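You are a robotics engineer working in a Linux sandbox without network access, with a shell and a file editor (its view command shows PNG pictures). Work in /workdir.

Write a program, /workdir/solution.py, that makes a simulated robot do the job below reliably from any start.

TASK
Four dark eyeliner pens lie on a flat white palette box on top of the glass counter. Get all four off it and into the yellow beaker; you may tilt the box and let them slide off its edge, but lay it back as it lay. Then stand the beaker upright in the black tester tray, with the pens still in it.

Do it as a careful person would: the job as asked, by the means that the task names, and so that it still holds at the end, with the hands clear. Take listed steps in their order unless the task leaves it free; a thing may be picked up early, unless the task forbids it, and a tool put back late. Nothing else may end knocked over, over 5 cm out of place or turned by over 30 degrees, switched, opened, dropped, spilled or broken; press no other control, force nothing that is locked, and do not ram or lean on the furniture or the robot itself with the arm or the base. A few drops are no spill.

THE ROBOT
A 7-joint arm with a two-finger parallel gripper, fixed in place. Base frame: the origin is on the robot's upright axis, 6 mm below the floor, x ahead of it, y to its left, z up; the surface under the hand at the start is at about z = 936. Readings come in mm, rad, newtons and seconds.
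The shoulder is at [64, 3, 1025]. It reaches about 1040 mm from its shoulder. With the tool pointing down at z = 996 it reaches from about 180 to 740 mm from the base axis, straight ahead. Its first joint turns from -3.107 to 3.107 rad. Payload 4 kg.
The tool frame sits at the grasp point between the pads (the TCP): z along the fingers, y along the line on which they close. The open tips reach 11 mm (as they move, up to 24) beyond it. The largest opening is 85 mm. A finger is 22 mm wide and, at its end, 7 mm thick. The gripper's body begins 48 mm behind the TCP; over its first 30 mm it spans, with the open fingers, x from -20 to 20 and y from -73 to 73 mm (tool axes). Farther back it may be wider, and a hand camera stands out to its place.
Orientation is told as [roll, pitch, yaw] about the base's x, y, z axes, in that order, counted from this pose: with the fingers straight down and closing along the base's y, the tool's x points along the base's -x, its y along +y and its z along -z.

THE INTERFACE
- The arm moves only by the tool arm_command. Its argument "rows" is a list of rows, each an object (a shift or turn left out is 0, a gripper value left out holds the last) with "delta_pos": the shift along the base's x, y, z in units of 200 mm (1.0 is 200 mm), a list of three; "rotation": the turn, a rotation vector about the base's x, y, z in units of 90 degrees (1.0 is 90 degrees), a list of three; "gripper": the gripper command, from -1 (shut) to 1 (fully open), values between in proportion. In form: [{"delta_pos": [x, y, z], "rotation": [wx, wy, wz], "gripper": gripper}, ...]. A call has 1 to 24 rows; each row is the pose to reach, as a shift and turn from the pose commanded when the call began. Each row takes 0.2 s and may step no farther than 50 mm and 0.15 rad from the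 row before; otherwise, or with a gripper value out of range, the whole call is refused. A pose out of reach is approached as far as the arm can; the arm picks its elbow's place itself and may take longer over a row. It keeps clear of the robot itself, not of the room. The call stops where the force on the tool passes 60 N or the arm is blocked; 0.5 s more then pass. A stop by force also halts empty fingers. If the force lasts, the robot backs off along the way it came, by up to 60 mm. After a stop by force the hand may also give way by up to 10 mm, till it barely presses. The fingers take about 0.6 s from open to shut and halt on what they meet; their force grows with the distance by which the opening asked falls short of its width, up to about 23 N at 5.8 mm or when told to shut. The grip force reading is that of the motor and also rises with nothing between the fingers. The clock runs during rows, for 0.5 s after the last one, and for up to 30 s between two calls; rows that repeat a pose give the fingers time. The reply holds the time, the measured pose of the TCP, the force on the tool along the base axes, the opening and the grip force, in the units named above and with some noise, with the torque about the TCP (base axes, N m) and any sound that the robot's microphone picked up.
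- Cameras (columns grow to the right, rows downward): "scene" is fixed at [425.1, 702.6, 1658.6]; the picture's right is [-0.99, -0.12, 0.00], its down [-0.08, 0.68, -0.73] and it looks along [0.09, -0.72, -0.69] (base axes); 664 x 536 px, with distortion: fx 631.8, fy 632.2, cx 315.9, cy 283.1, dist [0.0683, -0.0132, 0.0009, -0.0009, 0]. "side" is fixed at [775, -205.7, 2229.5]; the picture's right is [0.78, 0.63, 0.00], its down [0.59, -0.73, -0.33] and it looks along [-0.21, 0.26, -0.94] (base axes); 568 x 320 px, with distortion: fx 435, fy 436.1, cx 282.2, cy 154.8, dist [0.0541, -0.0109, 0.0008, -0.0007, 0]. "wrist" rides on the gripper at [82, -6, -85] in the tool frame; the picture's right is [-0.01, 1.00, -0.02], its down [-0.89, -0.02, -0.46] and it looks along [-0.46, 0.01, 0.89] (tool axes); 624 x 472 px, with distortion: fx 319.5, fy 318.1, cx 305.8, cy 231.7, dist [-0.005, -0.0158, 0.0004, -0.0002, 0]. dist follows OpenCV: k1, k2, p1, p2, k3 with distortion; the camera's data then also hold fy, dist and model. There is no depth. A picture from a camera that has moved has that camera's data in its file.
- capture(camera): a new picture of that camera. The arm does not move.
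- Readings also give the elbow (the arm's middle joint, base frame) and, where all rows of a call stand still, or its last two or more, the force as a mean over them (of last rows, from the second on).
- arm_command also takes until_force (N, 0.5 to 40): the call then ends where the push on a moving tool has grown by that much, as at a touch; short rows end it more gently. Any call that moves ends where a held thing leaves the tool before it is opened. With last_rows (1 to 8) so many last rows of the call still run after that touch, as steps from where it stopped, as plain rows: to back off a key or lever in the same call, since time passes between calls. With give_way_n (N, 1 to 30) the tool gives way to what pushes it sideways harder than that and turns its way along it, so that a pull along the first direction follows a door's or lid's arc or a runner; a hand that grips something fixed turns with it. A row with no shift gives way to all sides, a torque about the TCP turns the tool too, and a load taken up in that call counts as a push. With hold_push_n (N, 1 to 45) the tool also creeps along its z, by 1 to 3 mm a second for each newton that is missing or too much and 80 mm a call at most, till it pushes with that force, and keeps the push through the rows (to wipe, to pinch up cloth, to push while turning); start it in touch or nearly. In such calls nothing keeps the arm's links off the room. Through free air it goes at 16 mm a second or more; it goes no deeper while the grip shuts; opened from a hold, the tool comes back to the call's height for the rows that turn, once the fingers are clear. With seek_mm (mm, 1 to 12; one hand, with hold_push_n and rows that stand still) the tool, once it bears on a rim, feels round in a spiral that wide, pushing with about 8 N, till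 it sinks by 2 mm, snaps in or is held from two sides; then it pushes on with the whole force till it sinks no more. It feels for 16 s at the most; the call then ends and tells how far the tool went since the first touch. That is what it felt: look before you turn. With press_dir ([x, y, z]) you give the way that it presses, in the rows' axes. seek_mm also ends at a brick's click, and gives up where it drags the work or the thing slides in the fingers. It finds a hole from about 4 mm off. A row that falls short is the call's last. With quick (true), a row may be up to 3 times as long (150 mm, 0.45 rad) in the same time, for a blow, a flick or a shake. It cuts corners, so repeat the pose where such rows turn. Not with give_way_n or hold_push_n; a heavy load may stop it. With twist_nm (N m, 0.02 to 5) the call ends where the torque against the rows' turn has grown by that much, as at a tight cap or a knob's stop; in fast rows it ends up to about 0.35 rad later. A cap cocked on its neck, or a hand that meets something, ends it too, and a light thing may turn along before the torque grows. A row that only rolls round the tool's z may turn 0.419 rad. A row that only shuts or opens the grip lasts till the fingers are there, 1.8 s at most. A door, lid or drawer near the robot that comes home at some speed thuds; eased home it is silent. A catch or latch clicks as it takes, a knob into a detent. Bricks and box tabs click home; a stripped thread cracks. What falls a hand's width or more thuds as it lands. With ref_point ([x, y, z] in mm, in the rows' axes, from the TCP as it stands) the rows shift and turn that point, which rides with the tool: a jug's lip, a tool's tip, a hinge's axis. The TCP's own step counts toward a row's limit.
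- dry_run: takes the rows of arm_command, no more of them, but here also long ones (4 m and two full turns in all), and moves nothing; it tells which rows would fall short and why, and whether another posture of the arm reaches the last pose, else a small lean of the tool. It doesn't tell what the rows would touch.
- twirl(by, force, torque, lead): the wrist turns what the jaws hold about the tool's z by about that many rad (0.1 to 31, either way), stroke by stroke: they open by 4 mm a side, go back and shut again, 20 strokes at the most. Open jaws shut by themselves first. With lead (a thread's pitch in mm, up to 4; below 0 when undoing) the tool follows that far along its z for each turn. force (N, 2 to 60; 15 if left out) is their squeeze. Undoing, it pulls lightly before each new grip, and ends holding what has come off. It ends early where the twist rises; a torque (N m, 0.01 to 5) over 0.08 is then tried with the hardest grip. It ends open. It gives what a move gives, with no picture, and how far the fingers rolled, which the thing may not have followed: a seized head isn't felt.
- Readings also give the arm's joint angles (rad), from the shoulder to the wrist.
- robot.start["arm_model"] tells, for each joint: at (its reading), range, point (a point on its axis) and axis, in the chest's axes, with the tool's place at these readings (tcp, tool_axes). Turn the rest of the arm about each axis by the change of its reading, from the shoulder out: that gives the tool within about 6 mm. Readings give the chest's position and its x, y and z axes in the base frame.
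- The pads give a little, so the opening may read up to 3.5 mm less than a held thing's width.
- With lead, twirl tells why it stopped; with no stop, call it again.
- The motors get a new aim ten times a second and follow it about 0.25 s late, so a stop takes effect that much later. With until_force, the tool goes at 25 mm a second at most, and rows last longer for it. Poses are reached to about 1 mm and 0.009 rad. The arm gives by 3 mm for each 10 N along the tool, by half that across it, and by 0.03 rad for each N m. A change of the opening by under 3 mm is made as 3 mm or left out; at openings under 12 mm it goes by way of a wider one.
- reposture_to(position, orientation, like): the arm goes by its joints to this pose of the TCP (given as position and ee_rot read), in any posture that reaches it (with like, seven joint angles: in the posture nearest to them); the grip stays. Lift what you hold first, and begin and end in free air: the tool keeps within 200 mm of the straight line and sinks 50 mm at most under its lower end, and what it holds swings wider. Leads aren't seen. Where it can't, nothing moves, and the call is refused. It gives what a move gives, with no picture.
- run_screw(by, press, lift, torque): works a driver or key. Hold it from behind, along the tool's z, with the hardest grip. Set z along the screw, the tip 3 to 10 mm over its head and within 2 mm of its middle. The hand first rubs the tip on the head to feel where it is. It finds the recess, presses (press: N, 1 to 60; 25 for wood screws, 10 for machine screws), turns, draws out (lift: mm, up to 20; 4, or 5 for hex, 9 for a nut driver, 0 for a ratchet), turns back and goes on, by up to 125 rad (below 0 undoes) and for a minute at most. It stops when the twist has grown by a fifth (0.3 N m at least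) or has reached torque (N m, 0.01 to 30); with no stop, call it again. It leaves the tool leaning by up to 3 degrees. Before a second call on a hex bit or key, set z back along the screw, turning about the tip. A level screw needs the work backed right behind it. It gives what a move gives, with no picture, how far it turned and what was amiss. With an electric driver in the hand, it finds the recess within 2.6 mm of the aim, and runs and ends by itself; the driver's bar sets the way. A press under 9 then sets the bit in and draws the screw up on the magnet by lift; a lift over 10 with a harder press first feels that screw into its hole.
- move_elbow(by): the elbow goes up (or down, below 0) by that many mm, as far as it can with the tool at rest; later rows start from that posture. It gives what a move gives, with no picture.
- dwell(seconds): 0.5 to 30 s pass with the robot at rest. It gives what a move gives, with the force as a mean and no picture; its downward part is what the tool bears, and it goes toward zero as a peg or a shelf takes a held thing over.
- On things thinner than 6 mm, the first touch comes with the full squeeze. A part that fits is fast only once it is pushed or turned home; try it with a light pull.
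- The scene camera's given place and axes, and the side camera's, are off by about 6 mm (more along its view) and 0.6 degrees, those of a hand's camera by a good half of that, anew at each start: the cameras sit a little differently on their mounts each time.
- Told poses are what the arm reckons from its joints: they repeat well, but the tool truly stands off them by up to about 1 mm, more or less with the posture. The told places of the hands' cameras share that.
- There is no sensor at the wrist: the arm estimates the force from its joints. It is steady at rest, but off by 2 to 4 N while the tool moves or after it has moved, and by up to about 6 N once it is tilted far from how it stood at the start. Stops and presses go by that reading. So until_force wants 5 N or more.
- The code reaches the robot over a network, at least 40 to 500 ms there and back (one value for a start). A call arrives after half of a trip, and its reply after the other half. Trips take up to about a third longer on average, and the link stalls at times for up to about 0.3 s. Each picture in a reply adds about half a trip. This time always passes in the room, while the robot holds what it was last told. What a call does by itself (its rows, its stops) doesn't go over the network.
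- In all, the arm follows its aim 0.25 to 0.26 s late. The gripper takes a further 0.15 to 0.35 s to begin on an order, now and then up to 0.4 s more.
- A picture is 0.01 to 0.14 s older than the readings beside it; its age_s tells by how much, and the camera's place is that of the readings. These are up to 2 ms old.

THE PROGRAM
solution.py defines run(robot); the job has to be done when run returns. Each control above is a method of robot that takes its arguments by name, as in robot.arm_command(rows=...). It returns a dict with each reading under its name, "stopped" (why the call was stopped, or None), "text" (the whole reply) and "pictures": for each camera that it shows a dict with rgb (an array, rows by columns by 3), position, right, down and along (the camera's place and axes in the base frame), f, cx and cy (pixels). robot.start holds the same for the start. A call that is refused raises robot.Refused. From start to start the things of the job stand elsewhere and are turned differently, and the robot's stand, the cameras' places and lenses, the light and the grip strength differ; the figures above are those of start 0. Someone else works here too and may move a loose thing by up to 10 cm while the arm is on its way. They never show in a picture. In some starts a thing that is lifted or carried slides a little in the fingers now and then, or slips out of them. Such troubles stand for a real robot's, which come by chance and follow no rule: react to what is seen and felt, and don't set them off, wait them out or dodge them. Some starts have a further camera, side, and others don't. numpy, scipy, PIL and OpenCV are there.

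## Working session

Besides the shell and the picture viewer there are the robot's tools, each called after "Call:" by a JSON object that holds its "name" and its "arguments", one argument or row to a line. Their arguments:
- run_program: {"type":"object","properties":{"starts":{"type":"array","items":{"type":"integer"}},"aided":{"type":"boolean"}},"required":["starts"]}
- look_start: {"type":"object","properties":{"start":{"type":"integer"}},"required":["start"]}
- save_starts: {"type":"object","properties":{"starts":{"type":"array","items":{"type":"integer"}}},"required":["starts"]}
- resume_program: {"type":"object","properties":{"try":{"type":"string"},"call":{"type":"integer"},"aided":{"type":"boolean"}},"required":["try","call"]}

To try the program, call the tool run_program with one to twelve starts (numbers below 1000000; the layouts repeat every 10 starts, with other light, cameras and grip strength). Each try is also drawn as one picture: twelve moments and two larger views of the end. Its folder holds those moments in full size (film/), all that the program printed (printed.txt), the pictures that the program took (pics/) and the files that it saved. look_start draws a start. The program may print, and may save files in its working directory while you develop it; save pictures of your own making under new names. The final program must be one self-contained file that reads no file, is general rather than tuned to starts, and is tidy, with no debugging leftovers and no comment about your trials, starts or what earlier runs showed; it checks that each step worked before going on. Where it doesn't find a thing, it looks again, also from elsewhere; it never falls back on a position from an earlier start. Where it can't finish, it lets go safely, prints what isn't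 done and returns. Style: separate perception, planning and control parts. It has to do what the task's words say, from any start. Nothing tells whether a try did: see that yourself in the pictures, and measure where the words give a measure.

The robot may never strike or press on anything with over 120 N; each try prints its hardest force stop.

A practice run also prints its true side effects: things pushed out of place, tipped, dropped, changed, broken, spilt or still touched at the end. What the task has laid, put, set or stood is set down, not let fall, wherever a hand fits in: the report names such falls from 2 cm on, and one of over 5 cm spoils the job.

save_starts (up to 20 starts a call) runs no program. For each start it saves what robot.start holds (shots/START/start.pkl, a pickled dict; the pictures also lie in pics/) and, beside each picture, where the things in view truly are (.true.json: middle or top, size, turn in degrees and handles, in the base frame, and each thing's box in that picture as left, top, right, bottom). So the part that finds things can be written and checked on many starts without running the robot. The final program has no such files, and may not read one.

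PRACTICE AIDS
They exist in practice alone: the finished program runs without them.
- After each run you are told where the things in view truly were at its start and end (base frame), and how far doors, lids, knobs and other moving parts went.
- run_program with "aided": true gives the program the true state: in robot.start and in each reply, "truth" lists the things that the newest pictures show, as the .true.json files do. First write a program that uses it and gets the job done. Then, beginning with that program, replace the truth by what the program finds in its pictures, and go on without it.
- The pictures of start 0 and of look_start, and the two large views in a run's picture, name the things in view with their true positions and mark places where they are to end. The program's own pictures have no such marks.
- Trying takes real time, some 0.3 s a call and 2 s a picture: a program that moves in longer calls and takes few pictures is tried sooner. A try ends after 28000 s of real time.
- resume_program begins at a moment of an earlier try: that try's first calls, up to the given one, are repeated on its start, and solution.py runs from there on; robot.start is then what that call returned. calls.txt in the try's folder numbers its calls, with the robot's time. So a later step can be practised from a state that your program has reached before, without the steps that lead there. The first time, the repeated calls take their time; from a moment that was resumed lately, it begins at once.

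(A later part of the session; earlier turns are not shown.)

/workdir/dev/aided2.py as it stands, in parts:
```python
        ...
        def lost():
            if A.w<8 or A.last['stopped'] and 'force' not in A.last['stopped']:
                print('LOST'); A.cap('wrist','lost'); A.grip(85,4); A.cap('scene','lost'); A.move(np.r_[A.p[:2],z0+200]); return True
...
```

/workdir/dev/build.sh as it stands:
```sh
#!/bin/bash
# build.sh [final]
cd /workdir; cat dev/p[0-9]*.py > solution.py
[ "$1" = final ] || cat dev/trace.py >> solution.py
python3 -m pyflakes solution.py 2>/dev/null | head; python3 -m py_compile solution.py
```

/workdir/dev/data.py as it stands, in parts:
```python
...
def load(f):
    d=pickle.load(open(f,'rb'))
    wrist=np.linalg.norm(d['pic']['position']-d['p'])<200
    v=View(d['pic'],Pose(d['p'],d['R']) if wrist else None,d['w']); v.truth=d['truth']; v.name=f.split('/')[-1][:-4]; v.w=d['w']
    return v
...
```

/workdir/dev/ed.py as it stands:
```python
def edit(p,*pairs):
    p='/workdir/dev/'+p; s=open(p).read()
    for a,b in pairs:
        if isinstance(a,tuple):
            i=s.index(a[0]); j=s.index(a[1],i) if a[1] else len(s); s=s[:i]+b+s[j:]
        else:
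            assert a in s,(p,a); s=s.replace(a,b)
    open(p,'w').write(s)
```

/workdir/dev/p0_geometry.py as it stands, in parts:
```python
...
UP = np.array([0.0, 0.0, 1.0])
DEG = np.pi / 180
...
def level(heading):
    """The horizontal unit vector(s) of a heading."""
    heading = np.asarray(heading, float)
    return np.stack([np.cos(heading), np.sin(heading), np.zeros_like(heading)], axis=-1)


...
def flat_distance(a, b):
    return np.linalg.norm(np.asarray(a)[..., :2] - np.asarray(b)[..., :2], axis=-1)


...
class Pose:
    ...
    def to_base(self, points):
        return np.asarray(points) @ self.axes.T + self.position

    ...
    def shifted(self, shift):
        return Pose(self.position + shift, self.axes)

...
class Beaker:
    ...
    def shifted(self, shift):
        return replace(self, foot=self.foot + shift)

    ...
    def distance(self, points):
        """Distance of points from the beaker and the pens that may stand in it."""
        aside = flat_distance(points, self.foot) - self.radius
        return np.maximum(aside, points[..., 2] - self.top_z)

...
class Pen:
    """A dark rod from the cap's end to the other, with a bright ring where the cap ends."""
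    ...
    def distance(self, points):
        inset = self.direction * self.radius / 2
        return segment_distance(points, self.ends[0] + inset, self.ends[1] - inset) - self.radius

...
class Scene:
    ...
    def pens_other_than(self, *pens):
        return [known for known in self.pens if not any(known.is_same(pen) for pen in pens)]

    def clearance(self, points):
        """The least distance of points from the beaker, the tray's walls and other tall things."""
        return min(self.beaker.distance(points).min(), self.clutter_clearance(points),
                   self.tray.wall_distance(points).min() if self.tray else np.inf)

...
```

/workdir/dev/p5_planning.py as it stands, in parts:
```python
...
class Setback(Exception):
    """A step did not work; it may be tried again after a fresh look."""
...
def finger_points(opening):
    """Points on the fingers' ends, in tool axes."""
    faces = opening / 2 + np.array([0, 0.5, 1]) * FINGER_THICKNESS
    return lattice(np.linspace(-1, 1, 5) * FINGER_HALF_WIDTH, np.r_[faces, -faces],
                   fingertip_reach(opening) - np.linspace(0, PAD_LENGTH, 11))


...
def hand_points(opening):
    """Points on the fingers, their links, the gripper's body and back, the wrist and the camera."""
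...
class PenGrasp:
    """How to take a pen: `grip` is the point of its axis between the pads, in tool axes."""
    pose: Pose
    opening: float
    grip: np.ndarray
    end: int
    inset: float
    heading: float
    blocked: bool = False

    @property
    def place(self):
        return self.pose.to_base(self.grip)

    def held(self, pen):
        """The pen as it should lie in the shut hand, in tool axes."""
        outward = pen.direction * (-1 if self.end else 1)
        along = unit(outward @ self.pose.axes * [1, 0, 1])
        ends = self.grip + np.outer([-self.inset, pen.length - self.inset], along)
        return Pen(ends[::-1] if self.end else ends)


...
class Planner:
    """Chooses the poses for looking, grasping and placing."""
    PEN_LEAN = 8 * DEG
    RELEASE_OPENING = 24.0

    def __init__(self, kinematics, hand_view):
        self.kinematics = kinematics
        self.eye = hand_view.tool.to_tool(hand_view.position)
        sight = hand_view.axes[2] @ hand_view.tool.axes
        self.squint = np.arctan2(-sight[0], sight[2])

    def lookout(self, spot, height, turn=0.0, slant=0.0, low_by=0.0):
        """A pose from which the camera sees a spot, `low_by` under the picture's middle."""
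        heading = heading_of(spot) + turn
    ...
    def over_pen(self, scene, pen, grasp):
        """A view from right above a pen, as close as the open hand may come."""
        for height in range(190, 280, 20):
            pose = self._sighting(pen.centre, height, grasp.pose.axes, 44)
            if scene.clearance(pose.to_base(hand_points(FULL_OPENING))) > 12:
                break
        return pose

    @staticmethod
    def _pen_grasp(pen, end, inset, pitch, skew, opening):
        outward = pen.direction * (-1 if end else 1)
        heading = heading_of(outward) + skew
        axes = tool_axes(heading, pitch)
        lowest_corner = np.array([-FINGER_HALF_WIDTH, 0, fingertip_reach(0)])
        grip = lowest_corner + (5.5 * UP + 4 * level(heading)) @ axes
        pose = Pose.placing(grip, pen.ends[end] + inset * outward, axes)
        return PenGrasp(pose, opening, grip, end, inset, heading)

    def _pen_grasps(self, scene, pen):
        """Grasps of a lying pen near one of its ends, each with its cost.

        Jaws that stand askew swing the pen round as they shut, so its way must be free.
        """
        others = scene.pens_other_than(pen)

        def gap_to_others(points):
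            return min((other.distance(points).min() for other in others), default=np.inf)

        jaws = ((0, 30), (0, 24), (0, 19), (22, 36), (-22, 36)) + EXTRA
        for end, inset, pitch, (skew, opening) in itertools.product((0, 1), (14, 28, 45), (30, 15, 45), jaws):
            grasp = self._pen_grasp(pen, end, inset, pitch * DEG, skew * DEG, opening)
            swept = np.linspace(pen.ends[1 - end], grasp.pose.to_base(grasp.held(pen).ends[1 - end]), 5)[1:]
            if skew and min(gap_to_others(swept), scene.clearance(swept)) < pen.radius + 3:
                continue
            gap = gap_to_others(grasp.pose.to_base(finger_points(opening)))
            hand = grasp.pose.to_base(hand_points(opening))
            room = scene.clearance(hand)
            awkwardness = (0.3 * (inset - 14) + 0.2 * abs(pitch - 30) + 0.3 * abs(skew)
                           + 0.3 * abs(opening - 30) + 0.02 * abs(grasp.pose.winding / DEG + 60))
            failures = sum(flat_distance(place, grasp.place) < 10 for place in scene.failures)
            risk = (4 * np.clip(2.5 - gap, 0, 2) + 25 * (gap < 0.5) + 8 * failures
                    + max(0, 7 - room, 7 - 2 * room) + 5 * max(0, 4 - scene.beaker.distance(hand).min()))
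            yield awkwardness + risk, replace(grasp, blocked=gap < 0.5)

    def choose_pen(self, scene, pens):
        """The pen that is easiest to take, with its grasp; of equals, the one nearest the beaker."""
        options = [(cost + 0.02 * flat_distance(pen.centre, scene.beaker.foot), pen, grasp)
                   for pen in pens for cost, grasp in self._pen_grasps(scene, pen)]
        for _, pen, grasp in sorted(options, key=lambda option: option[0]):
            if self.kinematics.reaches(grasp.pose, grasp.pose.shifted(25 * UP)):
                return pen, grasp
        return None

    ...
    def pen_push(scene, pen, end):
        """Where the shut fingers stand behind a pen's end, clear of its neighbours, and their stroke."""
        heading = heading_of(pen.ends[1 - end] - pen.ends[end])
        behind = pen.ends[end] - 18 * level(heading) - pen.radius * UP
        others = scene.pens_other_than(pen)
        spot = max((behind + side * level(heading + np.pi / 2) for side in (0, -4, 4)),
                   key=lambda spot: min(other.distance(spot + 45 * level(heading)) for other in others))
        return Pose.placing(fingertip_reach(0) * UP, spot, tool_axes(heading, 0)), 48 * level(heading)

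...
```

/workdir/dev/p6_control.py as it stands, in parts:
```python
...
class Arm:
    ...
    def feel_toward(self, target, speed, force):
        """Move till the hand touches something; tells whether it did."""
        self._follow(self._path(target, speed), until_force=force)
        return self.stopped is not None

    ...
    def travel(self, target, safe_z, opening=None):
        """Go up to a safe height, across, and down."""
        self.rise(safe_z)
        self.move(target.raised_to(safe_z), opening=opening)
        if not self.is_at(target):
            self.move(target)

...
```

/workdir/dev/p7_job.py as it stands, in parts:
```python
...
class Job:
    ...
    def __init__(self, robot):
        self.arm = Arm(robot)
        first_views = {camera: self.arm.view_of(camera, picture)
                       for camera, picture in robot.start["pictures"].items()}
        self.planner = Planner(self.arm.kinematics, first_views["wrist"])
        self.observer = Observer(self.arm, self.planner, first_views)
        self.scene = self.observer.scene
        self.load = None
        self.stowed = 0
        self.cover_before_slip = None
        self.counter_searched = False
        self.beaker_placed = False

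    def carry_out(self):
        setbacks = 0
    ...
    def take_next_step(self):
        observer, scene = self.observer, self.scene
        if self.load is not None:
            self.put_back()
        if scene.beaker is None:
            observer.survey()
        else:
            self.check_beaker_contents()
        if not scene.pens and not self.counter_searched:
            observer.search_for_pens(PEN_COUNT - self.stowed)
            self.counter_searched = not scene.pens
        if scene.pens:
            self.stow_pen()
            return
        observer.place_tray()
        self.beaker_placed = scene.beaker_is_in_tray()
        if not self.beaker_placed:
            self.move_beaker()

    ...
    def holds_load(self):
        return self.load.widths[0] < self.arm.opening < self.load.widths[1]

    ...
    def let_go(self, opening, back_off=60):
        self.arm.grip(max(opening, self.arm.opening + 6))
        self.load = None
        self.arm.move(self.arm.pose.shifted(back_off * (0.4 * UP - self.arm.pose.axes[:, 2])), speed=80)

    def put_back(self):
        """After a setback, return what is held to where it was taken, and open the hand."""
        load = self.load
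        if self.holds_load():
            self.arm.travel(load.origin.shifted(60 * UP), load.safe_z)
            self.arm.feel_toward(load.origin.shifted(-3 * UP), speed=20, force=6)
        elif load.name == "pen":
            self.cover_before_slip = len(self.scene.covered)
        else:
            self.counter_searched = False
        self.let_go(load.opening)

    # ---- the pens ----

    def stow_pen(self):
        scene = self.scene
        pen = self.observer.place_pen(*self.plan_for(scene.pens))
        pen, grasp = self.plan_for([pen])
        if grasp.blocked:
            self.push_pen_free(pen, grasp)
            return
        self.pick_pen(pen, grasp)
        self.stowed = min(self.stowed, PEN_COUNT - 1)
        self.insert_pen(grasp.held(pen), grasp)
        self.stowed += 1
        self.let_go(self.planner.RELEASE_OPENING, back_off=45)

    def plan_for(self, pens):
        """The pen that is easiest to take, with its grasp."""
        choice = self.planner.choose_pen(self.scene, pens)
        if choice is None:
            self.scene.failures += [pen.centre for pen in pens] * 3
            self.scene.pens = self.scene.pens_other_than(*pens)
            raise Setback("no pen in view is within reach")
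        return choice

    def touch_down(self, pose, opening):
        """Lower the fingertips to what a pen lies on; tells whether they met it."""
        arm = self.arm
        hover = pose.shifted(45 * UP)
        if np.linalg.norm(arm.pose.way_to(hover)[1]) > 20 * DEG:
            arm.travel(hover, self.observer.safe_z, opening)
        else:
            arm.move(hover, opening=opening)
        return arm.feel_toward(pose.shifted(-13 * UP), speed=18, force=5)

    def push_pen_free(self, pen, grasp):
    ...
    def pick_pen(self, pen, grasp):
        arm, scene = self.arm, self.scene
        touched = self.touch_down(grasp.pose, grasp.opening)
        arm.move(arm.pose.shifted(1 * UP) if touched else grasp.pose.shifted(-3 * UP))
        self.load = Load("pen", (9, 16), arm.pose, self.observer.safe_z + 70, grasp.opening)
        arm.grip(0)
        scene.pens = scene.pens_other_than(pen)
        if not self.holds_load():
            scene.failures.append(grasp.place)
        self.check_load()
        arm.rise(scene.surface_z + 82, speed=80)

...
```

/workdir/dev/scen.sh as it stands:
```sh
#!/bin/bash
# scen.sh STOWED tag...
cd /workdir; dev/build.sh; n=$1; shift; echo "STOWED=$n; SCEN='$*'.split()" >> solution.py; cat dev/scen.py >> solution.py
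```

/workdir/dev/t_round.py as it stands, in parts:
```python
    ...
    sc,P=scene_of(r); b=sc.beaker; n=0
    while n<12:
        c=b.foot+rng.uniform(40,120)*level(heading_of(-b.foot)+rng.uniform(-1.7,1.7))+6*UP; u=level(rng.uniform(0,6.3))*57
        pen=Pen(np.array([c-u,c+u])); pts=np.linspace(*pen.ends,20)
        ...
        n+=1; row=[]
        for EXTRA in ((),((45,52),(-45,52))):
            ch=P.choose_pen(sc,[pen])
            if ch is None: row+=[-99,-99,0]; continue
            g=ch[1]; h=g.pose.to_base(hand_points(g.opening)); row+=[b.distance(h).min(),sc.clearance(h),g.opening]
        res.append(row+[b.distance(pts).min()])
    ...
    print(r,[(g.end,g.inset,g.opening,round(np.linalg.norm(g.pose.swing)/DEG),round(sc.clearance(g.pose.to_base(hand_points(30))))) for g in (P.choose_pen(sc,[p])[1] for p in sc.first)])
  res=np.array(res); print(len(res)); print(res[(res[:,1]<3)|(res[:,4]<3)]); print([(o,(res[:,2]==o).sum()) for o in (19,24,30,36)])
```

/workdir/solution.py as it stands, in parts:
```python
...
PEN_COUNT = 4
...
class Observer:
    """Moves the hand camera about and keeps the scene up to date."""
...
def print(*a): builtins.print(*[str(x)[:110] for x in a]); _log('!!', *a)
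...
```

```bash
cd /workdir && python3 - <<'E'
exec(open('/workdir/dev/ed.py').read())
edit('p5_planning.py',
(('    def _pen_grasps(self','    def choose_pen'),
'''    @staticmethod
    def _is_safe(scene, pen, grasp):
        """Whether a grasp spares the beaker; jaws that stand askew also swing the pen as they shut."""
        far_end = 1 - grasp.end
        swung = np.linspace(pen.ends[far_end], grasp.pose.to_base(grasp.held(pen).ends[far_end]), 5)[1:]
        if grasp.skew and min(scene.gap_beside(pen, swung), scene.clearance(swung)) < pen.radius + 3:
            return False
        return scene.beaker.distance(grasp.pose.to_base(hand_points(grasp.opening))).min() > -2

    def _pen_grasps(self, scene, pen):
        """Grasps of a lying pen near one of its ends, each with its cost."""
        for end, inset, pitch, jaws in itertools.product((0, 1), (14, 28, 45), (30, 15, 45), self.JAWS):
            skew, opening = jaws
            grasp = self._pen_grasp(pen, end, inset, pitch * DEG, skew * DEG, opening)
            if abs(grasp.pose.winding) > 160 * DEG or not self._is_safe(scene, pen, grasp):
                continue
            gap = scene.gap_beside(pen, grasp.pose.to_base(finger_points(opening)))
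            room = scene.clearance(grasp.pose.to_base(hand_points(opening)))
            failures = sum(flat_distance(place, grasp.place) < 10 for place in scene.failures)
            awkwardness = (0.3 * (inset - 14) + 0.2 * abs(pitch - 30) + 0.3 * abs(skew)
                           + 0.3 * abs(opening - 30) + 0.02 * abs(grasp.pose.winding / DEG + 60))
            tightness = 4 * np.clip(2.5 - gap, 0, 2) + 25 * (gap < 0.5) + max(0, 7 - room, 7 - 2 * room)
            yield awkwardness + tightness + 8 * failures, replace(grasp, blocked=gap < 0.5)

'''),
('''    RELEASE_OPENING = 24.0
''','''    RELEASE_OPENING = 24.0
    JAWS = ((0, 30), (0, 24), (0, 19), (22, 36), (-22, 36), (45, 52), (-45, 52))    # degrees askew, opening
'''),
('''    heading: float
    blocked: bool = False''','''    heading: float
    skew: float
    blocked: bool = False'''),
('end, inset, heading)','end, inset, heading, skew)'),
('''        others = scene.pens_other_than(pen)
        spot = max((behind + side * level(heading + np.pi / 2) for side in (0, -4, 4)),
                   key=lambda spot: min(other.distance(spot + 45 * level(heading)) for other in others))''',
'''        spot = max((behind + side * level(heading + np.pi / 2) for side in (0, -4, 4)),
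                   key=lambda spot: scene.gap_beside(pen, spot + 45 * level(heading)))'''),
)
edit('p0_geometry.py',
('''    def clearance(self, points):''','''    def gap_beside(self, pen, points):
        """The least distance of points from the pens other than this one."""
        return min((other.distance(points).min() for other in self.pens_other_than(pen)), default=np.inf)

    def clearance(self, points):'''))
edit('p7_job.py',
('''        touched = self.touch_down(grasp.pose, grasp.opening)
''','''        touched = self.touch_down(grasp.pose, grasp.opening)
'''),
('''        return arm.feel_toward(pose.shifted(-13 * UP), speed=18, force=5)
''','''        touched = arm.feel_toward(pose.shifted(-13 * UP), speed=18, force=5)
        if arm.pose.position[2] > pose.position[2] + 14:
            self.scene.failures.append(pose.position)
            raise Setback("the hand met something on its way down to a pen")
        return touched
'''))
E
sed -i 's/for EXTRA in ((),((45,52),(-45,52))):/for EXTRA in (0,):/; s/res\[(res\[:,1\]<3)|(res\[:,4\]<3)\]/res[res[:,1]<0]/' dev/t_round.py; time python3 dev/t_round.py; grep -h -A3 "plan_for" runs/0{07,09,10,13}*/log.txt | grep "= feel" | awk '{print $NF}' | tr -d ']' | sort -n | awk '{a[NR]=$1} END{print NR, a[1],a[2],a[3],a[int(NR/2)],a[NR-12],a[NR-8],a[NR-6],a[NR-4],a[NR-3],a[NR-2],a[NR-1],a[NR]}'
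```

```text
runs/007_start100 [(0, 14, 30, 30, 102), (0, 14, 30, 30, 35), (0, 14, 30, 30, 5), (0, 14, 30, 30, 68)]
runs/007_start101 [(0, 14, 30, 30, 155), (0, 14, 30, 30, 150), (0, 14, 30, 30, 125), (0, 14, 30, 30, 91)]
runs/007_start102 [(0, 14, 30, 30, 102), (0, 14, 30, 30, 33), (0, 14, 30, 30, 66), (1, 14, 30, 30, 34)]
runs/007_start103 [(0, 14, 30, 30, 143), (0, 14, 30, 30, 27), (0, 14, 30, 30, 103), (0, 14, 30, 30, 64)]
runs/007_start104 [(0, 14, 30, 30, 128), (0, 14, 30, 30, 70), (0, 14, 30, 30, 107), (0, 14, 30, 30, 33)]
runs/007_start105 [(0, 14, 30, 30, 115), (0, 14, 30, 30, 84), (0, 14, 30, 30, 46), (0, 14, 30, 30, 6)]
runs/007_start106 [(0, 14, 30, 30, 88), (0, 14, 30, 30, 35), (0, 14, 30, 30, 55), (0, 14, 30, 30, 4)]
runs/007_start107 [(0, 14, 30, 30, 125), (0, 14, 30, 30, 63), (0, 14, 30, 30, 28), (0, 14, 30, 30, 93)]
runs/007_start108 [(0, 14, 30, 30, 144), (0, 14, 30, 30, 109), (0, 14, 30, 30, 73), (0, 14, 30, 30, 40)]
runs/007_start109 [(0, 14, 30, 30, 112), (0, 14, 30, 30, 85), (0, 14, 30, 30, 142), (0, 14, 30, 30, 56)]
120
[[ 76.2  -6.7  30.   20.9]
 [ -1.6  -1.6  52.   10.2]
 [ -0.8  -1.9  36.    4.7]
 [-99.  -99.    0.   11.2]
 [ -0.9  -0.9  30.    1.9]
 [ 78.1  -9.1  36.    9.5]
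 [ -0.6  -0.6  19.    6.7]
 [-99.  -99.    0.    2.7]
 [-99.  -99.    0.    0.8]
 [-99.  -99.    0.   12.7]
 [ -0.5  -0.5  19.   13. ]
 [-99.  -99.    0.   18.2]
 [ -0.9  -0.9  36.    3.7]
 [-99.  -99.    0.   10.5]
 [-99.  -99.    0.   10.2]
 [-99.  -99.    0.    4.9]
 [-99.  -99.    0.   14.7]
 [-99.  -99.    0.    3.5]]
[(19, np.int64(8)), (24, np.int64(3)), (30, np.int64(85)), (36, np.int64(10))]
106    10.5 13.7 14.2 14.3 14.7 14.7 14.7 14.8 15.2
real	0m43.504s
user	0m42.286s
sys	0m0.687s
```

```bash
cd /workdir && python3 - <<'E'
exec(open('/workdir/dev/ed.py').read())
edit('p5_planning.py',
('''    @property
    def place(self):
        return self.pose.to_base(self.grip)

''',''),
('flat_distance(place, grasp.place)','flat_distance(place, grasp.pose.position)'))
edit('p7_job.py',
('grasp.place','grasp.pose.position'),
('''        self.counter_searched = False
        self.beaker_placed = False
''','''        self.counter_searched = False
        self.pen_given_up = False
        self.beaker_placed = False
'''),
('''            self.stow_pen()
            return
''','''            self.stow_pen()
            return
        if self.pen_given_up and self.stowed < PEN_COUNT:
            raise Setback("a pen that cannot be taken still lies outside the beaker")
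'''),
('''            raise Setback("no pen in view is within reach")''','''            self.pen_given_up = True
            raise Setback("no pen in view can be taken safely")'''))
E
awk 'length>110 {print FILENAME": "FNR": "length}' dev/p[0-9]*.py
python3 - <<'E'
import warnings; warnings.simplefilter('error')
exec(open('/workdir/dev/data.py').read())
t=cKDTree(np.zeros((0,3))); print(t.query(np.zeros((5,3)))[0].min())
E
dev/scen.sh 0 bmove_a bmove_b bmove_c adjacent pdrop0.75; tail -3 solution.py | head -1
```

```text
dev/p7_job.py: 244: 112
dev/p7_job.py: 354: 111
dev/p7_job.py: 361: 115
inf
Job.pick_pen = _pException ignored in: <_io.FileIO name='/workdir/dev/data.py' mode='rb' closefd=True>
Traceback (most recent call last):
  File "<stdin>", line 2, in <module>
ResourceWarning: unclosed file <_io.TextIOWrapper name='/workdir/dev/data.py' mode='r' encoding='UTF-8'>
Exception ignored in: <_io.FileIO name='/workdir/dev/p0_geometry.py' mode='rb' closefd=True>
Traceback (most recent call last):
  File "<string>", line 2, in <module>
ResourceWarning: unclosed file <_io.TextIOWrapper name='/workdir/dev/p0_geometry.py' mode='r' encoding='UTF-8'>
Exception ignored in: <_io.FileIO name='/workdir/dev/p1_view.py' mode='rb' closefd=True>
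Traceback (most recent call last):
  File "<string>", line 2, in <module>
ResourceWarning: unclosed file <_io.TextIOWrapper name='/workdir/dev/p1_view.py' mode='r' encoding='UTF-8'>
Exception ignored in: <_io.FileIO name='/workdir/dev/p2_beaker.py' mode='rb' closefd=True>
Traceback (most recent call last):
  File "<string>", line 2, in <module>
ResourceWarning: unclosed file <_io.TextIOWrapper name='/workdir/dev/p2_beaker.py' mode='r' encoding='UTF-8'>
Exception ignored in: <_io.FileIO name='/workdir/dev/p3_pens.py' mode='rb' closefd=True>
Traceback (most recent call last):
  File "<string>", line 2, in <module>
ResourceWarning: unclosed file <_io.TextIOWrapper name='/workdir/dev/p3_pens.py' mode='r' encoding='UTF-8'>
Exception ignored in: <_io.FileIO name='/workdir/dev/p4_tray.py' mode='rb' closefd=True>
Traceback (most recent call last):
  File "<string>", line 2, in <module>
ResourceWarning: unclosed file <_io.TextIOWrapper name='/workdir/dev/p4_tray.py' mode='r' encoding='UTF-8'>
Exception ignored in: <_io.FileIO name='/workdir/dev/p5_planning.py' mode='rb' closefd=True>
Traceback (most recent call last):
  File "<string>", line 2, in <module>
ResourceWarning: unclosed file <_io.TextIOWrapper name='/workdir/dev/p5_planning.py' mode='r' encoding='UTF-8'>
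Exception ignored in: <_io.FileIO name='/workdir/dev/p6_control.py' mode='rb' closefd=True>
Traceback (most recent call last):
  File "<string>", line 2, in <module>
ResourceWarning: unclosed file <_io.TextIOWrapper name='/workdir/dev/p6_control.py' mode='r' encoding='UTF-8'>
Exception ignored in: <_io.FileIO name='/workdir/dev/p7_job.py' mode='rb' closefd=True>
Traceback (most recent call last):
  File "<string>", line 2, in <module>
ResourceWarning: unclosed file <_io.TextIOWrapper name='/workdir/dev/p7_job.py' mode='r' encoding='UTF-8'>
Exception ignored in: <_io.FileIO name='/workdir/dev/cal.pkl' mode='rb' closefd=True>
Traceback (most recent call last):
  File "<string>", line 15, in <module>
ResourceWarning: unclosed file <_io.BufferedReader name='/workdir/dev/cal.pkl'>
```

Call:
{"name": "run_program", "arguments": {
  "starts": [41,43,45,47],
  "aided": true
}}

```text
start 41: the program ran to its end; ended at 393 s after 189 calls; force stops 0; side effects: none; picture: runs/019_start41/film.png
truly, at the start (base frame, mm): eyeliner middle [450.0, 137.0, 949.0], turned -139.0 degrees; staff beaker middle [700.0, 325.0, 973.0], turned 165.0 degrees; eyeliner middle [477.0, 160.0, 948.0], turned -139.0 degrees; eyeliner middle [504.0, 184.0, 948.0], turned -139.0 degrees; eyeliner middle [531.0, 207.0, 947.0], turned -139.0 degrees; tester tray top [651.0, 27.0, 929.0], turned -133.0 degrees
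truly, at the end (base frame, mm): eyeliner middle [654.0, 48.0, 991.0], turned -139.0 degrees; staff beaker middle [650.0, 27.0, 976.0], turned 142.0 degrees; eyeliner middle [656.0, 34.0, 987.0], turned 178.0 degrees; eyeliner middle [670.0, 22.0, 991.0], turned 102.0 degrees; eyeliner middle [659.0, 14.0, 991.0], turned 102.0 degrees; black tester tray middle [651.0, 27.0, 939.0], turned -133.0 degrees; eyeshadow palette box middle [588.0, 104.0, 895.0], turned -139.0 degrees; emery board middle [760.0, -38.0, 926.0], turned -126.0 degrees; emery board middle [755.0, -64.0, 928.0], turned -112.0 degrees; emery board middle [774.0, -55.0, 926.0], turned -129.0 degrees; eyeshadow palette box middle [490.0, 172.0, 934.0], turned -139.0 degrees; emery board middle [776.0, -71.0, 928.0], turned -114.0 degrees; emery board middle [788.0, -56.0, 930.0], turned -139.0 degrees; emery board middle [789.0, -70.0, 926.0], turned -132.0 degrees; emery board middle [793.0, -86.0, 932.0], turned -109.0 degrees; emery board middle [793.0, -84.0, 928.0], turned -117.0 degrees
truly, parts that move: price gun trigger turns from 0 (shut) to 16 (open) degrees: -0 at the start, -0 to -0 on the way, -0 at the end; brush drawer slides from 0 (shut) to 304 (open) mm: 0 at the start, 0 to 0 on the way, 0 at the end
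Setback: scenario adjacent.
Setback: a closer look showed no pen where one was expected.
Setback: scenario drop.
Done: the pens are in the beaker, and the beaker stands in the tray.

start 43: the program ran to its end; ended at 377 s after 189 calls; force stops 0; side effects: none; picture: runs/019_start43/film.png
truly, at the start (base frame, mm): eyeliner middle [367.0, 155.0, 958.0], turned -133.0 degrees; staff beaker middle [681.0, 279.0, 980.0], turned 12.0 degrees; eyeliner middle [394.0, 183.0, 958.0], turned -133.0 degrees; eyeliner middle [420.0, 212.0, 957.0], turned -133.0 degrees; eyeliner middle [446.0, 240.0, 956.0], turned -133.0 degrees; tester tray top [574.0, 83.0, 937.0], turned -115.0 degrees; black tester tray middle [574.0, 83.0, 947.0], turned -115.0 degrees; eyeshadow palette box middle [402.0, 201.0, 942.0], turned -133.0 degrees; eyeshadow palette box middle [503.0, 149.0, 904.0], turned -133.0 degrees; nail sticker sheet middle [667.0, -102.0, 933.0], its own corners [[658.0, -67.0, 933.0], [631.0, -99.0, 933.0], [677.0, -138.0, 933.0], [704.0, -106.0, 933.0]], 100% lying open
truly, at the end (base frame, mm): eyeliner middle [690.0, 287.0, 992.0], turned 118.0 degrees; staff beaker middle [681.0, 280.0, 980.0], turned 12.0 degrees; eyeliner middle [634.0, 341.0, 940.0], turned 0.0 degrees; eyeliner middle [688.0, 269.0, 991.0], turned -77.0 degrees; eyeliner middle [664.0, 293.0, 995.0], turned -74.0 degrees; tester tray top [574.0, 83.0, 937.0], turned -115.0 degrees; eyeshadow palette box middle [625.0, 281.0, 903.0], turned -133.0 degrees; black tester tray middle [574.0, 83.0, 947.0], turned -115.0 degrees; eyeshadow palette box middle [503.0, 149.0, 904.0], turned -133.0 degrees; emery board middle [690.0, 27.0, 934.0], turned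 -120.0 degrees; emery board middle [719.0, 13.0, 938.0], turned -133.0 degrees; eyeshadow palette box middle [402.0, 201.0, 942.0], turned -133.0 degrees; emery board middle [706.0, 13.0, 934.0], turned -122.0 degrees; eyeshadow palette box middle [817.0, 76.0, 904.0], turned -133.0 degrees; emery board middle [688.0, 3.0, 936.0], turned -105.0 degrees; emery board middle [737.0, 2.0, 938.0], turned -135.0 degrees
truly, parts that move: price gun trigger turns from 0 (shut) to 16 (open) degrees: -0 at the start, -0 to -0 on the way, -0 at the end; brush drawer slides from 0 (shut) to 304 (open) mm: 0 at the start, 0 to 0 on the way, 0 at the end
Setback: scenario adjacent.
Setback: scenario drop.
Setback: the pen is not between the fingers.
Setback: no pen in view can be taken safely.
Setback: no pen in view can be taken safely.
Setback: a pen that cannot be taken still lies outside the beaker.
Setback: a pen that cannot be taken still lies outside the beaker.
Setback: a pen that cannot be taken still lies outside the beaker.
Setback: a pen that cannot be taken still lies outside the beaker.
Setback: a pen that cannot be taken still lies outside the beaker.
Not done: only 3 of 4 pens are known to be in the beaker.
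Not done: the beaker was not seen standing in the tray.

start 45: the program ran to its end; ended at 398 s after 214 calls; force stops 0; side effects: none; picture: runs/019_start45/film.png
truly, at the start (base frame, mm): eyeliner middle [420.0, 134.0, 954.0], turned -141.0 degrees; staff beaker middle [730.0, 174.0, 979.0], turned 82.0 degrees; eyeliner middle [448.0, 157.0, 953.0], turned -141.0 degrees; eyeliner middle [477.0, 180.0, 953.0], turned -141.0 degrees; eyeliner middle [509.0, 206.0, 952.0], turned -141.0 degrees; tester tray top [606.0, 35.0, 934.0], turned -126.0 degrees; black tester tray middle [606.0, 35.0, 943.0], turned -126.0 degrees; nail sticker sheet middle [680.0, -167.0, 931.0], its own corners [[675.0, -131.0, 930.0], [644.0, -159.0, 930.0], [684.0, -203.0, 930.0], [716.0, -175.0, 930.0]], 100% lying open
truly, at the end (base frame, mm): eyeliner middle [611.0, 30.0, 988.0], turned 116.0 degrees; staff beaker middle [605.0, 35.0, 983.0], turned 68.0 degrees; eyeliner middle [606.0, 18.0, 991.0], turned 42.0 degrees; eyeliner middle [625.0, 37.0, 991.0], turned -101.0 degrees; eyeliner middle [617.0, 49.0, 989.0], turned 30.0 degrees; black tester tray middle [606.0, 35.0, 943.0], turned -126.0 degrees; emery board middle [687.0, -36.0, 931.0], turned 47.0 degrees; eyeshadow palette box middle [552.0, 105.0, 901.0], turned -141.0 degrees; emery board middle [717.0, -45.0, 931.0], turned -125.0 degrees; emery board middle [715.0, -66.0, 933.0], turned -113.0 degrees; eyeshadow palette box middle [458.0, 175.0, 939.0], turned -141.0 degrees; emery board middle [735.0, -74.0, 933.0], turned -116.0 degrees; emery board middle [747.0, -61.0, 935.0], turned -141.0 degrees; emery board middle [748.0, -75.0, 931.0], turned -133.0 degrees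; emery board middle [751.0, -89.0, 938.0], turned -110.0 degrees; emery board middle [752.0, -88.0, 933.0], turned -118.0 degrees
truly, parts that move: price gun trigger turns from 0 (shut) to 16 (open) degrees: -0 at the start, -0 to -0 on the way, -0 at the end; brush drawer slides from 0 (shut) to 304 (open) mm: 0 at the start, 0 to 0 on the way, 0 at the end
Setback: the pen is not between the fingers.
Setback: scenario adjacent.
Setback: scenario drop.
Setback: the arm stopped in row 7: the held thing left the tool.
Done: the pens are in the beaker, and the beaker stands in the tray.

start 47: the program ran to its end; ended at 374 s after 196 calls; force stops 0; side effects: none; picture: runs/019_start47/film.png
truly, at the start (base frame, mm): eyeliner middle [397.0, 126.0, 958.0], turned -137.0 degrees; staff beaker middle [659.0, 226.0, 978.0], turned 28.0 degrees; eyeliner middle [422.0, 149.0, 957.0], turned -137.0 degrees; eyeliner middle [448.0, 172.0, 957.0], turned -137.0 degrees; eyeliner middle [473.0, 196.0, 956.0], turned -137.0 degrees; tester tray top [586.0, 41.0, 938.0], turned -133.0 degrees; eyeshadow palette box middle [435.0, 161.0, 943.0], turned -137.0 degrees; price gun middle [444.0, 431.0, 992.0], turned -54.0 degrees; price gun trigger middle [469.0, 396.0, 953.0], turned to -0.0 degrees (shut 0.0, open 16.0); eyeshadow palette box middle [537.0, 93.0, 906.0], turned -137.0 degrees; black tester tray middle [586.0, 41.0, 948.0], turned -133.0 degrees
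truly, at the end (base frame, mm): eyeliner middle [595.0, 43.0, 995.0], turned -106.0 degrees; staff beaker middle [586.0, 41.0, 982.0], turned 13.0 degrees; eyeliner middle [588.0, 62.0, 999.0], turned 90.0 degrees; eyeliner middle [602.0, 28.0, 998.0], turned 105.0 degrees; eyeliner middle [600.0, 56.0, 999.0], turned 116.0 degrees; black tester tray middle [586.0, 41.0, 948.0], turned -132.0 degrees; eyeshadow palette box middle [537.0, 93.0, 906.0], turned -137.0 degrees; eyeshadow palette box middle [435.0, 161.0, 943.0], turned -137.0 degrees; emery board middle [714.0, -43.0, 935.0], turned -124.0 degrees; emery board middle [710.0, -68.0, 938.0], turned -110.0 degrees; emery board middle [729.0, -59.0, 935.0], turned -127.0 degrees; emery board middle [731.0, -75.0, 938.0], turned -112.0 degrees; emery board middle [743.0, -60.0, 940.0], turned -137.0 degrees; emery board middle [744.0, -74.0, 935.0], turned -130.0 degrees; emery board middle [748.0, -88.0, 943.0], turned -107.0 degrees; emery board middle [748.0, -87.0, 938.0], turned -115.0 degrees
truly, parts that move: price gun trigger turns from 0 (shut) to 16 (open) degrees: -0 at the start, -0 to -0 on the way, -0 at the end; brush drawer slides from 0 (shut) to 304 (open) mm: 0 at the start, 0 to 0 on the way, 0 at the end
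Setback: scenario adjacent.
Setback: scenario drop.
Setback: the pen is not between the fingers.
Done: the pens are in the beaker, and the beaker stands in the tray.
```

```bash
cd /workdir; grep -n "Setback\|feel\|plan_for\|place_pen Pen\|pens_in" runs/019_start43/log.txt | cut -c1-220 | tail -32 | head -26; ls runs/019_start43 | grep place_pen | tail -8; for s in 45 47; do echo; grep -B7 "not between" runs/019_start$s/log.txt | cut -c1-170; done
```

```text
229: = pens_in [Pen[417.9 241.  948.1 504.9 156.6 948.1]L121s0.75, Pen[373.5 252.3 948.1 464.7 173.  948.1]L121s0.71]
230: = plan_for [Pen[417.9 241.  948.1 504.9 156.6 948.1]L121s0.75, Grasp(Pose[499.5 161.8 968.9]w118 o30 e1 i14 p30)]
233: = pens_in [Pen[369.6 256.5 948.1 461.  176.3 948.1]L121s0.73, Pen[414.3 243.8 948.1 501.7 161.2 948.1]L120s0.71]
238: = place_pen Pen[416.3 237.6 958.4 499.5 156.9 957.6]L116s0.70
239: = plan_for [Pen[416.3 237.6 958.4 499.5 156.9 957.6]L116s0.70, Grasp(Pose[494.1 162.1 978.5]w118 o30 e1 i14 p30)]
242: = feel True [ 0.8 -0.2 10.8]
254: = feel False [ 0.1 -0.2  0.1]
276: = plan_for [Pen[369.6 256.5 948.1 461.  176.3 948.1]L121s0.73, Grasp(Pose[370.2 255.9 967.4]w-76 o30 e0 i14 p45)]
279: = pens_in [Pen[380.1 249.6 948.1 471.5 169.3 948.1]L122s0.79]
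284: = place_pen Pen[375.3 249.7 956.6 461.7 173.5 959.6]L115s0.78
285: = plan_for [Pen[375.3 249.7 956.6 461.7 173.5 959.6]L115s0.78, Grasp(Pose[456.1 178.5 980. ]w117 o30 e1 i14 p30)]
291: = feel True [ 0.  -0.5  9.5]
303: = feel False [ 0.7 -0.4  0.1]
324: = pens_in []
327: = pens_in [Pen[631.9 400.  948.1 630.2 283.2 948.1]L117s0.68]
328:!! Setback: no pen in view can be taken safely.
340: = pens_in []
343: = pens_in [Pen[631.5 399.9 948.1 630.2 284.2 948.1]L116s0.69]
344:!! Setback: no pen in view can be taken safely.
354: = pens_in []
357: = pens_in []
360: = pens_in []
363: = pens_in []
366: = pens_in []
369: = pens_in []
372: = pens_in []
c21_place_pen.pkl
c22_place_pen.pkl
c25_place_pen.pkl
c26_place_pen.pkl
c29_place_pen.pkl
c30_place_pen.pkl
c34_place_pen.pkl
c35_place_pen.pkl

 = place_pen Pen[475.7 249.  951.3 542.6 165.5 956.2]L107s0.78
 = plan_for [Pen[475.7 249.  951.3 542.6 165.5 956.2]L107s0.78, Grasp(Pose[480.4 243.1 972.8]w-78 o30 e0 i14 p30)]
#16 t33.5 Pose[ 479.5  243.4 1018.1]w-78 q [ 1.4  0.6  0.9  1.5  0.1  1.2 -1.5] F [1.6, -0.8, 0.2] w 29.5  
#17 t37.3 Pose[480.2 243.5 972.6]w-78 q [ 1.4  0.6  0.9  1.6  0.   1.1 -1.5] F [3.4, -3.4, 2.8] w 29.5 stopped in row 16: the force on the tool changed by as much as was 
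 = feel True [-0.2  0.4 12.8]
#18 t38.3 Pose[480.8 242.4 973.4]w-78 q [ 1.4  0.6  0.9  1.6  0.   1.1 -1.5] F [3.1, -2.9, 1.8] w 29.5  
#19 t39.9 Pose[480.4 243.5 973.5]w-78 q [ 1.4  0.6  0.9  1.6  0.   1.1 -1.5] F [3.3, -2.6, 1.1] w 0.0  
!! Setback: the pen is not between the fingers.

 = place_pen Pen[382.9 191.2 957.6 461.9 105.5 957.7]L117s0.78
 = plan_for [Pen[382.9 191.2 957.6 461.9 105.5 957.7]L117s0.78, Grasp(Pose[388.  185.6 978.4]w-73 o24 e0 i14 p30)]
#58 t114.4 Pose[ 388.1  185.4 1023.9]w-73 q [ 0.9  0.2 -0.   1.8  0.6  1.3 -2. ] F [0.4, -0.3, -0.1] w 24.1  
#59 t117.6 Pose[388.4 185.8 987.5]w-73 q [ 0.9  0.3 -0.   1.9  0.6  1.2 -2. ] F [0.5, -0.8, -0.4] w 24.1 stopped in row 13: the force on the tool changed by as much as wa
 = feel True [ 0.4  0.2 22.1]
#60 t118.6 Pose[388.8 185.  988.5]w-73 q [ 0.9  0.3 -0.   1.9  0.6  1.2 -2. ] F [0.1, -0.4, -0.7] w 24.1  
#61 t120.2 Pose[388.8 185.  988.6]w-73 q [ 0.9  0.3 -0.   1.9  0.6  1.2 -2. ] F [0.1, -0.4, -0.7] w 0.0  
!! Setback: the pen is not between the fingers.
```

```bash
cd /workdir && python3 - <<'E'
exec(open('/workdir/dev/ed.py').read())
edit('p5_planning.py',
('''        far_end = 1 - grasp.end
        swung = np.linspace(pen.ends[far_end], grasp.pose.to_base(grasp.held(pen).ends[far_end]), 5)[1:]
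''','''        swung = np.vstack(np.linspace(pen.ends, grasp.pose.to_base(grasp.held(pen).ends), 5)[1:])
'''),
('''        """Grasps of a lying pen near one of its ends, each with its cost."""
        for end, inset, pitch, jaws in itertools.product((0, 1), (14, 28, 45), (30, 15, 45), self.JAWS):
            skew, opening = jaws
''','''        """The safe grasps of a lying pen, each with its cost."""
        for end, inset, pitch, (skew, opening) in itertools.product(
                (0, 1), (14, 28, 45, 75, 98), (30, 15, 45), self.JAWS):
'''),
('''            yield awkwardness + tightness + 8 * failures, replace(grasp, blocked=gap < 0.5)
''','''            cost = awkwardness + tightness + 8 * failures + 25 * grasp.is_makeshift
            yield cost, replace(grasp, blocked=gap < 0.5)
'''),
('''    def held(self, pen):''','''    @property
    def is_makeshift(self):
        """Whether too little of the pen stands out of the fingers to be lowered into the beaker."""
        return self.inset > Pen.USUAL_LENGTH / 2

    def held(self, pen):'''))
edit('p7_job.py',
('''        self.stowed = min(self.stowed, PEN_COUNT - 1)
''','''        self.stowed = min(self.stowed, PEN_COUNT - 1)
        if grasp.is_makeshift:
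            self.set_down(grasp.pose.shifted(scene.pen_place - pen.centre - 5 * UP))
            return
'''),
(('    def put_back(self):','    # ---- the pens'),
'''    def set_down(self, pose):
        self.arm.travel(pose.shifted(60 * UP), self.load.safe_z)
        self.arm.feel_toward(pose.shifted(-3 * UP), speed=20, force=6)
        self.let_go(self.load.opening)

    def put_back(self):
        """After a setback, return what is held to where it was taken, or note that it is lost."""
        if self.holds_load():
            self.set_down(self.load.origin)
            return
        if self.load.name == "pen":
            self.cover_before_slip = len(self.scene.covered)
        self.counter_searched = False
        self.let_go(self.load.opening)

'''))
E
sed -i 's/g.opening\]$/g.inset]/; s/rng.uniform(40,120)/rng.uniform(40,140)/; s/while n<12/while n<20/; s/for o in (19,24,30,36)/for o in (0,14,28,45,75,98)/' dev/t_round.py; time python3 dev/t_round.py
```

```text
runs/007_start100 [(0, 14, 30, 30, 102), (0, 14, 30, 30, 35), (0, 14, 30, 30, 5), (0, 14, 30, 30, 68)]
runs/007_start101 [(0, 14, 30, 30, 155), (0, 14, 30, 30, 150), (0, 14, 30, 30, 125), (0, 14, 30, 30, 91)]
runs/007_start102 [(0, 14, 30, 30, 102), (0, 14, 30, 30, 33), (0, 14, 30, 30, 66), (1, 14, 30, 30, 34)]
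runs/007_start103 [(0, 14, 30, 30, 143), (0, 14, 30, 30, 27), (0, 14, 30, 30, 103), (0, 14, 30, 30, 64)]
runs/007_start104 [(0, 14, 30, 30, 128), (0, 14, 30, 30, 70), (0, 14, 30, 30, 107), (0, 14, 30, 30, 33)]
runs/007_start105 [(0, 14, 30, 30, 115), (0, 14, 30, 30, 84), (0, 14, 30, 30, 46), (0, 14, 30, 30, 6)]
runs/007_start106 [(0, 14, 30, 30, 88), (0, 14, 30, 30, 35), (0, 14, 30, 30, 55), (0, 14, 30, 30, 4)]
runs/007_start107 [(0, 14, 30, 30, 125), (0, 14, 30, 30, 63), (0, 14, 30, 30, 28), (0, 14, 30, 30, 93)]
runs/007_start108 [(0, 14, 30, 30, 144), (0, 14, 30, 30, 109), (0, 14, 30, 30, 73), (0, 14, 30, 30, 40)]
runs/007_start109 [(0, 14, 30, 30, 112), (0, 14, 30, 30, 85), (0, 14, 30, 30, 142), (0, 14, 30, 30, 56)]
200
[[ -0.5  -0.5  14.   13.8]
 [ -0.4  -2.6  14.    5.9]
 [-99.  -99.    0.   12.4]
 [ 86.1  -7.7  14.   62.1]
 [ -0.3  -0.3  14.    2.4]
 [ -0.2  -0.2  14.   10.4]
 [-99.  -99.    0.    1.9]
 [-99.  -99.    0.    5.2]
 [ -0.7  -0.7  14.    3.1]
 [-99.  -99.    0.    3.6]
 [-99.  -99.    0.    9.3]
 [  6.1  -0.8  14.   39.1]
 [ -1.9  -1.9  14.   23.6]
 [-99.  -99.    0.   12.9]
 [  5.9  -1.   14.   51.1]
 [ 74.1  -3.5  14.   45.7]
 [ 78.1  -3.5  14.   29.1]
 [-99.  -99.    0.   14.5]
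 [-99.  -99.    0.    0.7]
 [ -1.6  -1.6  75.   19.1]]
[(0, np.int64(8)), (14, np.int64(167)), (28, np.int64(14)), (45, np.int64(6)), (75, np.int64(1)), (98, np.int64(4))]
real	0m49.860s
user	0m50.544s
sys	0m0.408s
```

```bash
cd /workdir && sed -n 312,328p runs/019_start43/log.txt | cut -c1-120 | grep "^#"; dev/scen.sh 3 none
```

```text
#148 t306.4 Pose[ 661.8  268.5 1055.4]w150 q [0.8 0.5 0.2 1.6 0.9 0.6 1.7] F [-7.0, -1.4, 2.8] w 23.9  
#149 t308.1 Pose[ 626.8  273.7 1102.8]w149 q [0.8 0.4 0.1 1.6 0.9 0.8 1.8] F [-5.1, -0.6, 2.5] w 23.9  
#150 t312.8 Pose[ 660.1  279.6 1104.6]w23 q [ 0.7  0.4  0.3  1.4 -0.   0.7  0.4] F [-4.4, -2.1, 2.7] w 85.2  
#151 t314.3 Pose[ 665.3  280.8 1107. ]w-0 q [ 0.7  0.4  0.3  1.3 -0.2  0.7  0.1] F [-4.1, 0.3, 0.9] w 85.2  
#152 look c38 look_into_beaker wrist
#153 t317.4 Pose[ 368.8  187.6 1131.6]w-1 q [ 0.9 -0.2  0.2  1.9  0.2  1.  -0.3] F [-2.2, -0.6, -0.3] w 85.2  
#154 look c39 search_for_pens wrist
#155 t321.5 Pose[ 512.9  258.6 1130.7]w-0 q [ 0.8  0.2  0.3  1.5 -0.1  1.  -0. ] F [-3.4, -1.4, 0.2] w 85.2  
#156 look c40 search_for_pens wrist
```

```bash
cd /workdir && cat >> solution.py <<'E'
_sv = Observer.survey
def _s(self):
    _sv(self); self.scene.pen_place = np.array([406., 197, self.scene.surface_z + 18])
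Observer.survey = _s
E
```

```text
(no output)
```

Call:
{"name": "resume_program", "arguments": {
  "try": "019_start43",
  "call": 153,
  "aided": true
}}

```text
start 43: the program ran to its end; ended at 481 s after 87 calls; force stops 0; side effects: none; picture: runs/020_start43/film.png
truly, at the start (base frame, mm): eyeliner middle [367.0, 155.0, 958.0], turned -133.0 degrees; staff beaker middle [681.0, 279.0, 980.0], turned 12.0 degrees; eyeliner middle [394.0, 183.0, 958.0], turned -133.0 degrees; eyeliner middle [420.0, 212.0, 957.0], turned -133.0 degrees; eyeliner middle [446.0, 240.0, 956.0], turned -133.0 degrees; tester tray top [574.0, 83.0, 937.0], turned -115.0 degrees; black tester tray middle [574.0, 83.0, 947.0], turned -115.0 degrees; eyeshadow palette box middle [402.0, 201.0, 942.0], turned -133.0 degrees; eyeshadow palette box middle [503.0, 149.0, 904.0], turned -133.0 degrees; nail sticker sheet middle [667.0, -102.0, 933.0], its own corners [[658.0, -67.0, 933.0], [631.0, -99.0, 933.0], [677.0, -138.0, 933.0], [704.0, -106.0, 933.0]], 100% lying open
truly, at the end (base frame, mm): eyeliner middle [690.0, 287.0, 992.0], turned 118.0 degrees; staff beaker middle [681.0, 280.0, 980.0], turned 12.0 degrees; eyeliner middle [391.0, 197.0, 957.0], turned -23.0 degrees; eyeliner middle [688.0, 269.0, 991.0], turned -77.0 degrees; eyeliner middle [664.0, 293.0, 995.0], turned -74.0 degrees; tester tray top [574.0, 83.0, 937.0], turned -115.0 degrees; price gun trigger middle [406.0, 445.0, 952.0], turned to -0.0 degrees (shut 0.0, open 16.0); price gun middle [383.0, 480.0, 991.0], turned -57.0 degrees; eyeshadow palette box middle [402.0, 201.0, 942.0], turned -133.0 degrees; eyeshadow palette box middle [503.0, 149.0, 904.0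], turned -133.0 degrees; eyeshadow palette box middle [625.0, 281.0, 903.0], turned -133.0 degrees; face powder box middle [559.0, 591.0, 983.0], turned -35.0 degrees; brush drawer middle [221.0, 441.0, 802.0], slid to 0.0 (shut 0.0, open 304.0); black tester tray middle [574.0, 83.0, 947.0], turned -115.0 degrees; soap box middle [480.0, 661.0, 983.0], turned -43.0 degrees; separated polish bottle middle [243.0, 663.0, 974.0], turned -43.0 degrees
truly, parts that move: price gun trigger turns from 0 (shut) to 16 (open) degrees: -0 at the start, -0 to -0 on the way, -0 at the end; brush drawer slides from 0 (shut) to 304 (open) mm: 0 at the start, 0 to 0 on the way, 0 at the end
Setback: no pen in view can be taken safely.
Setback: the arm fell short of its aim.
Setback: the arm fell short of its aim.
Setback: the arm fell short of its aim.
Setback: the arm fell short of its aim.
Setback: the arm fell short of its aim.
Setback: the arm fell short of its aim.
Setback: the arm fell short of its aim.
Not done: only 3 of 4 pens are known to be in the beaker.
Not done: the beaker was not seen standing in the tray.
```

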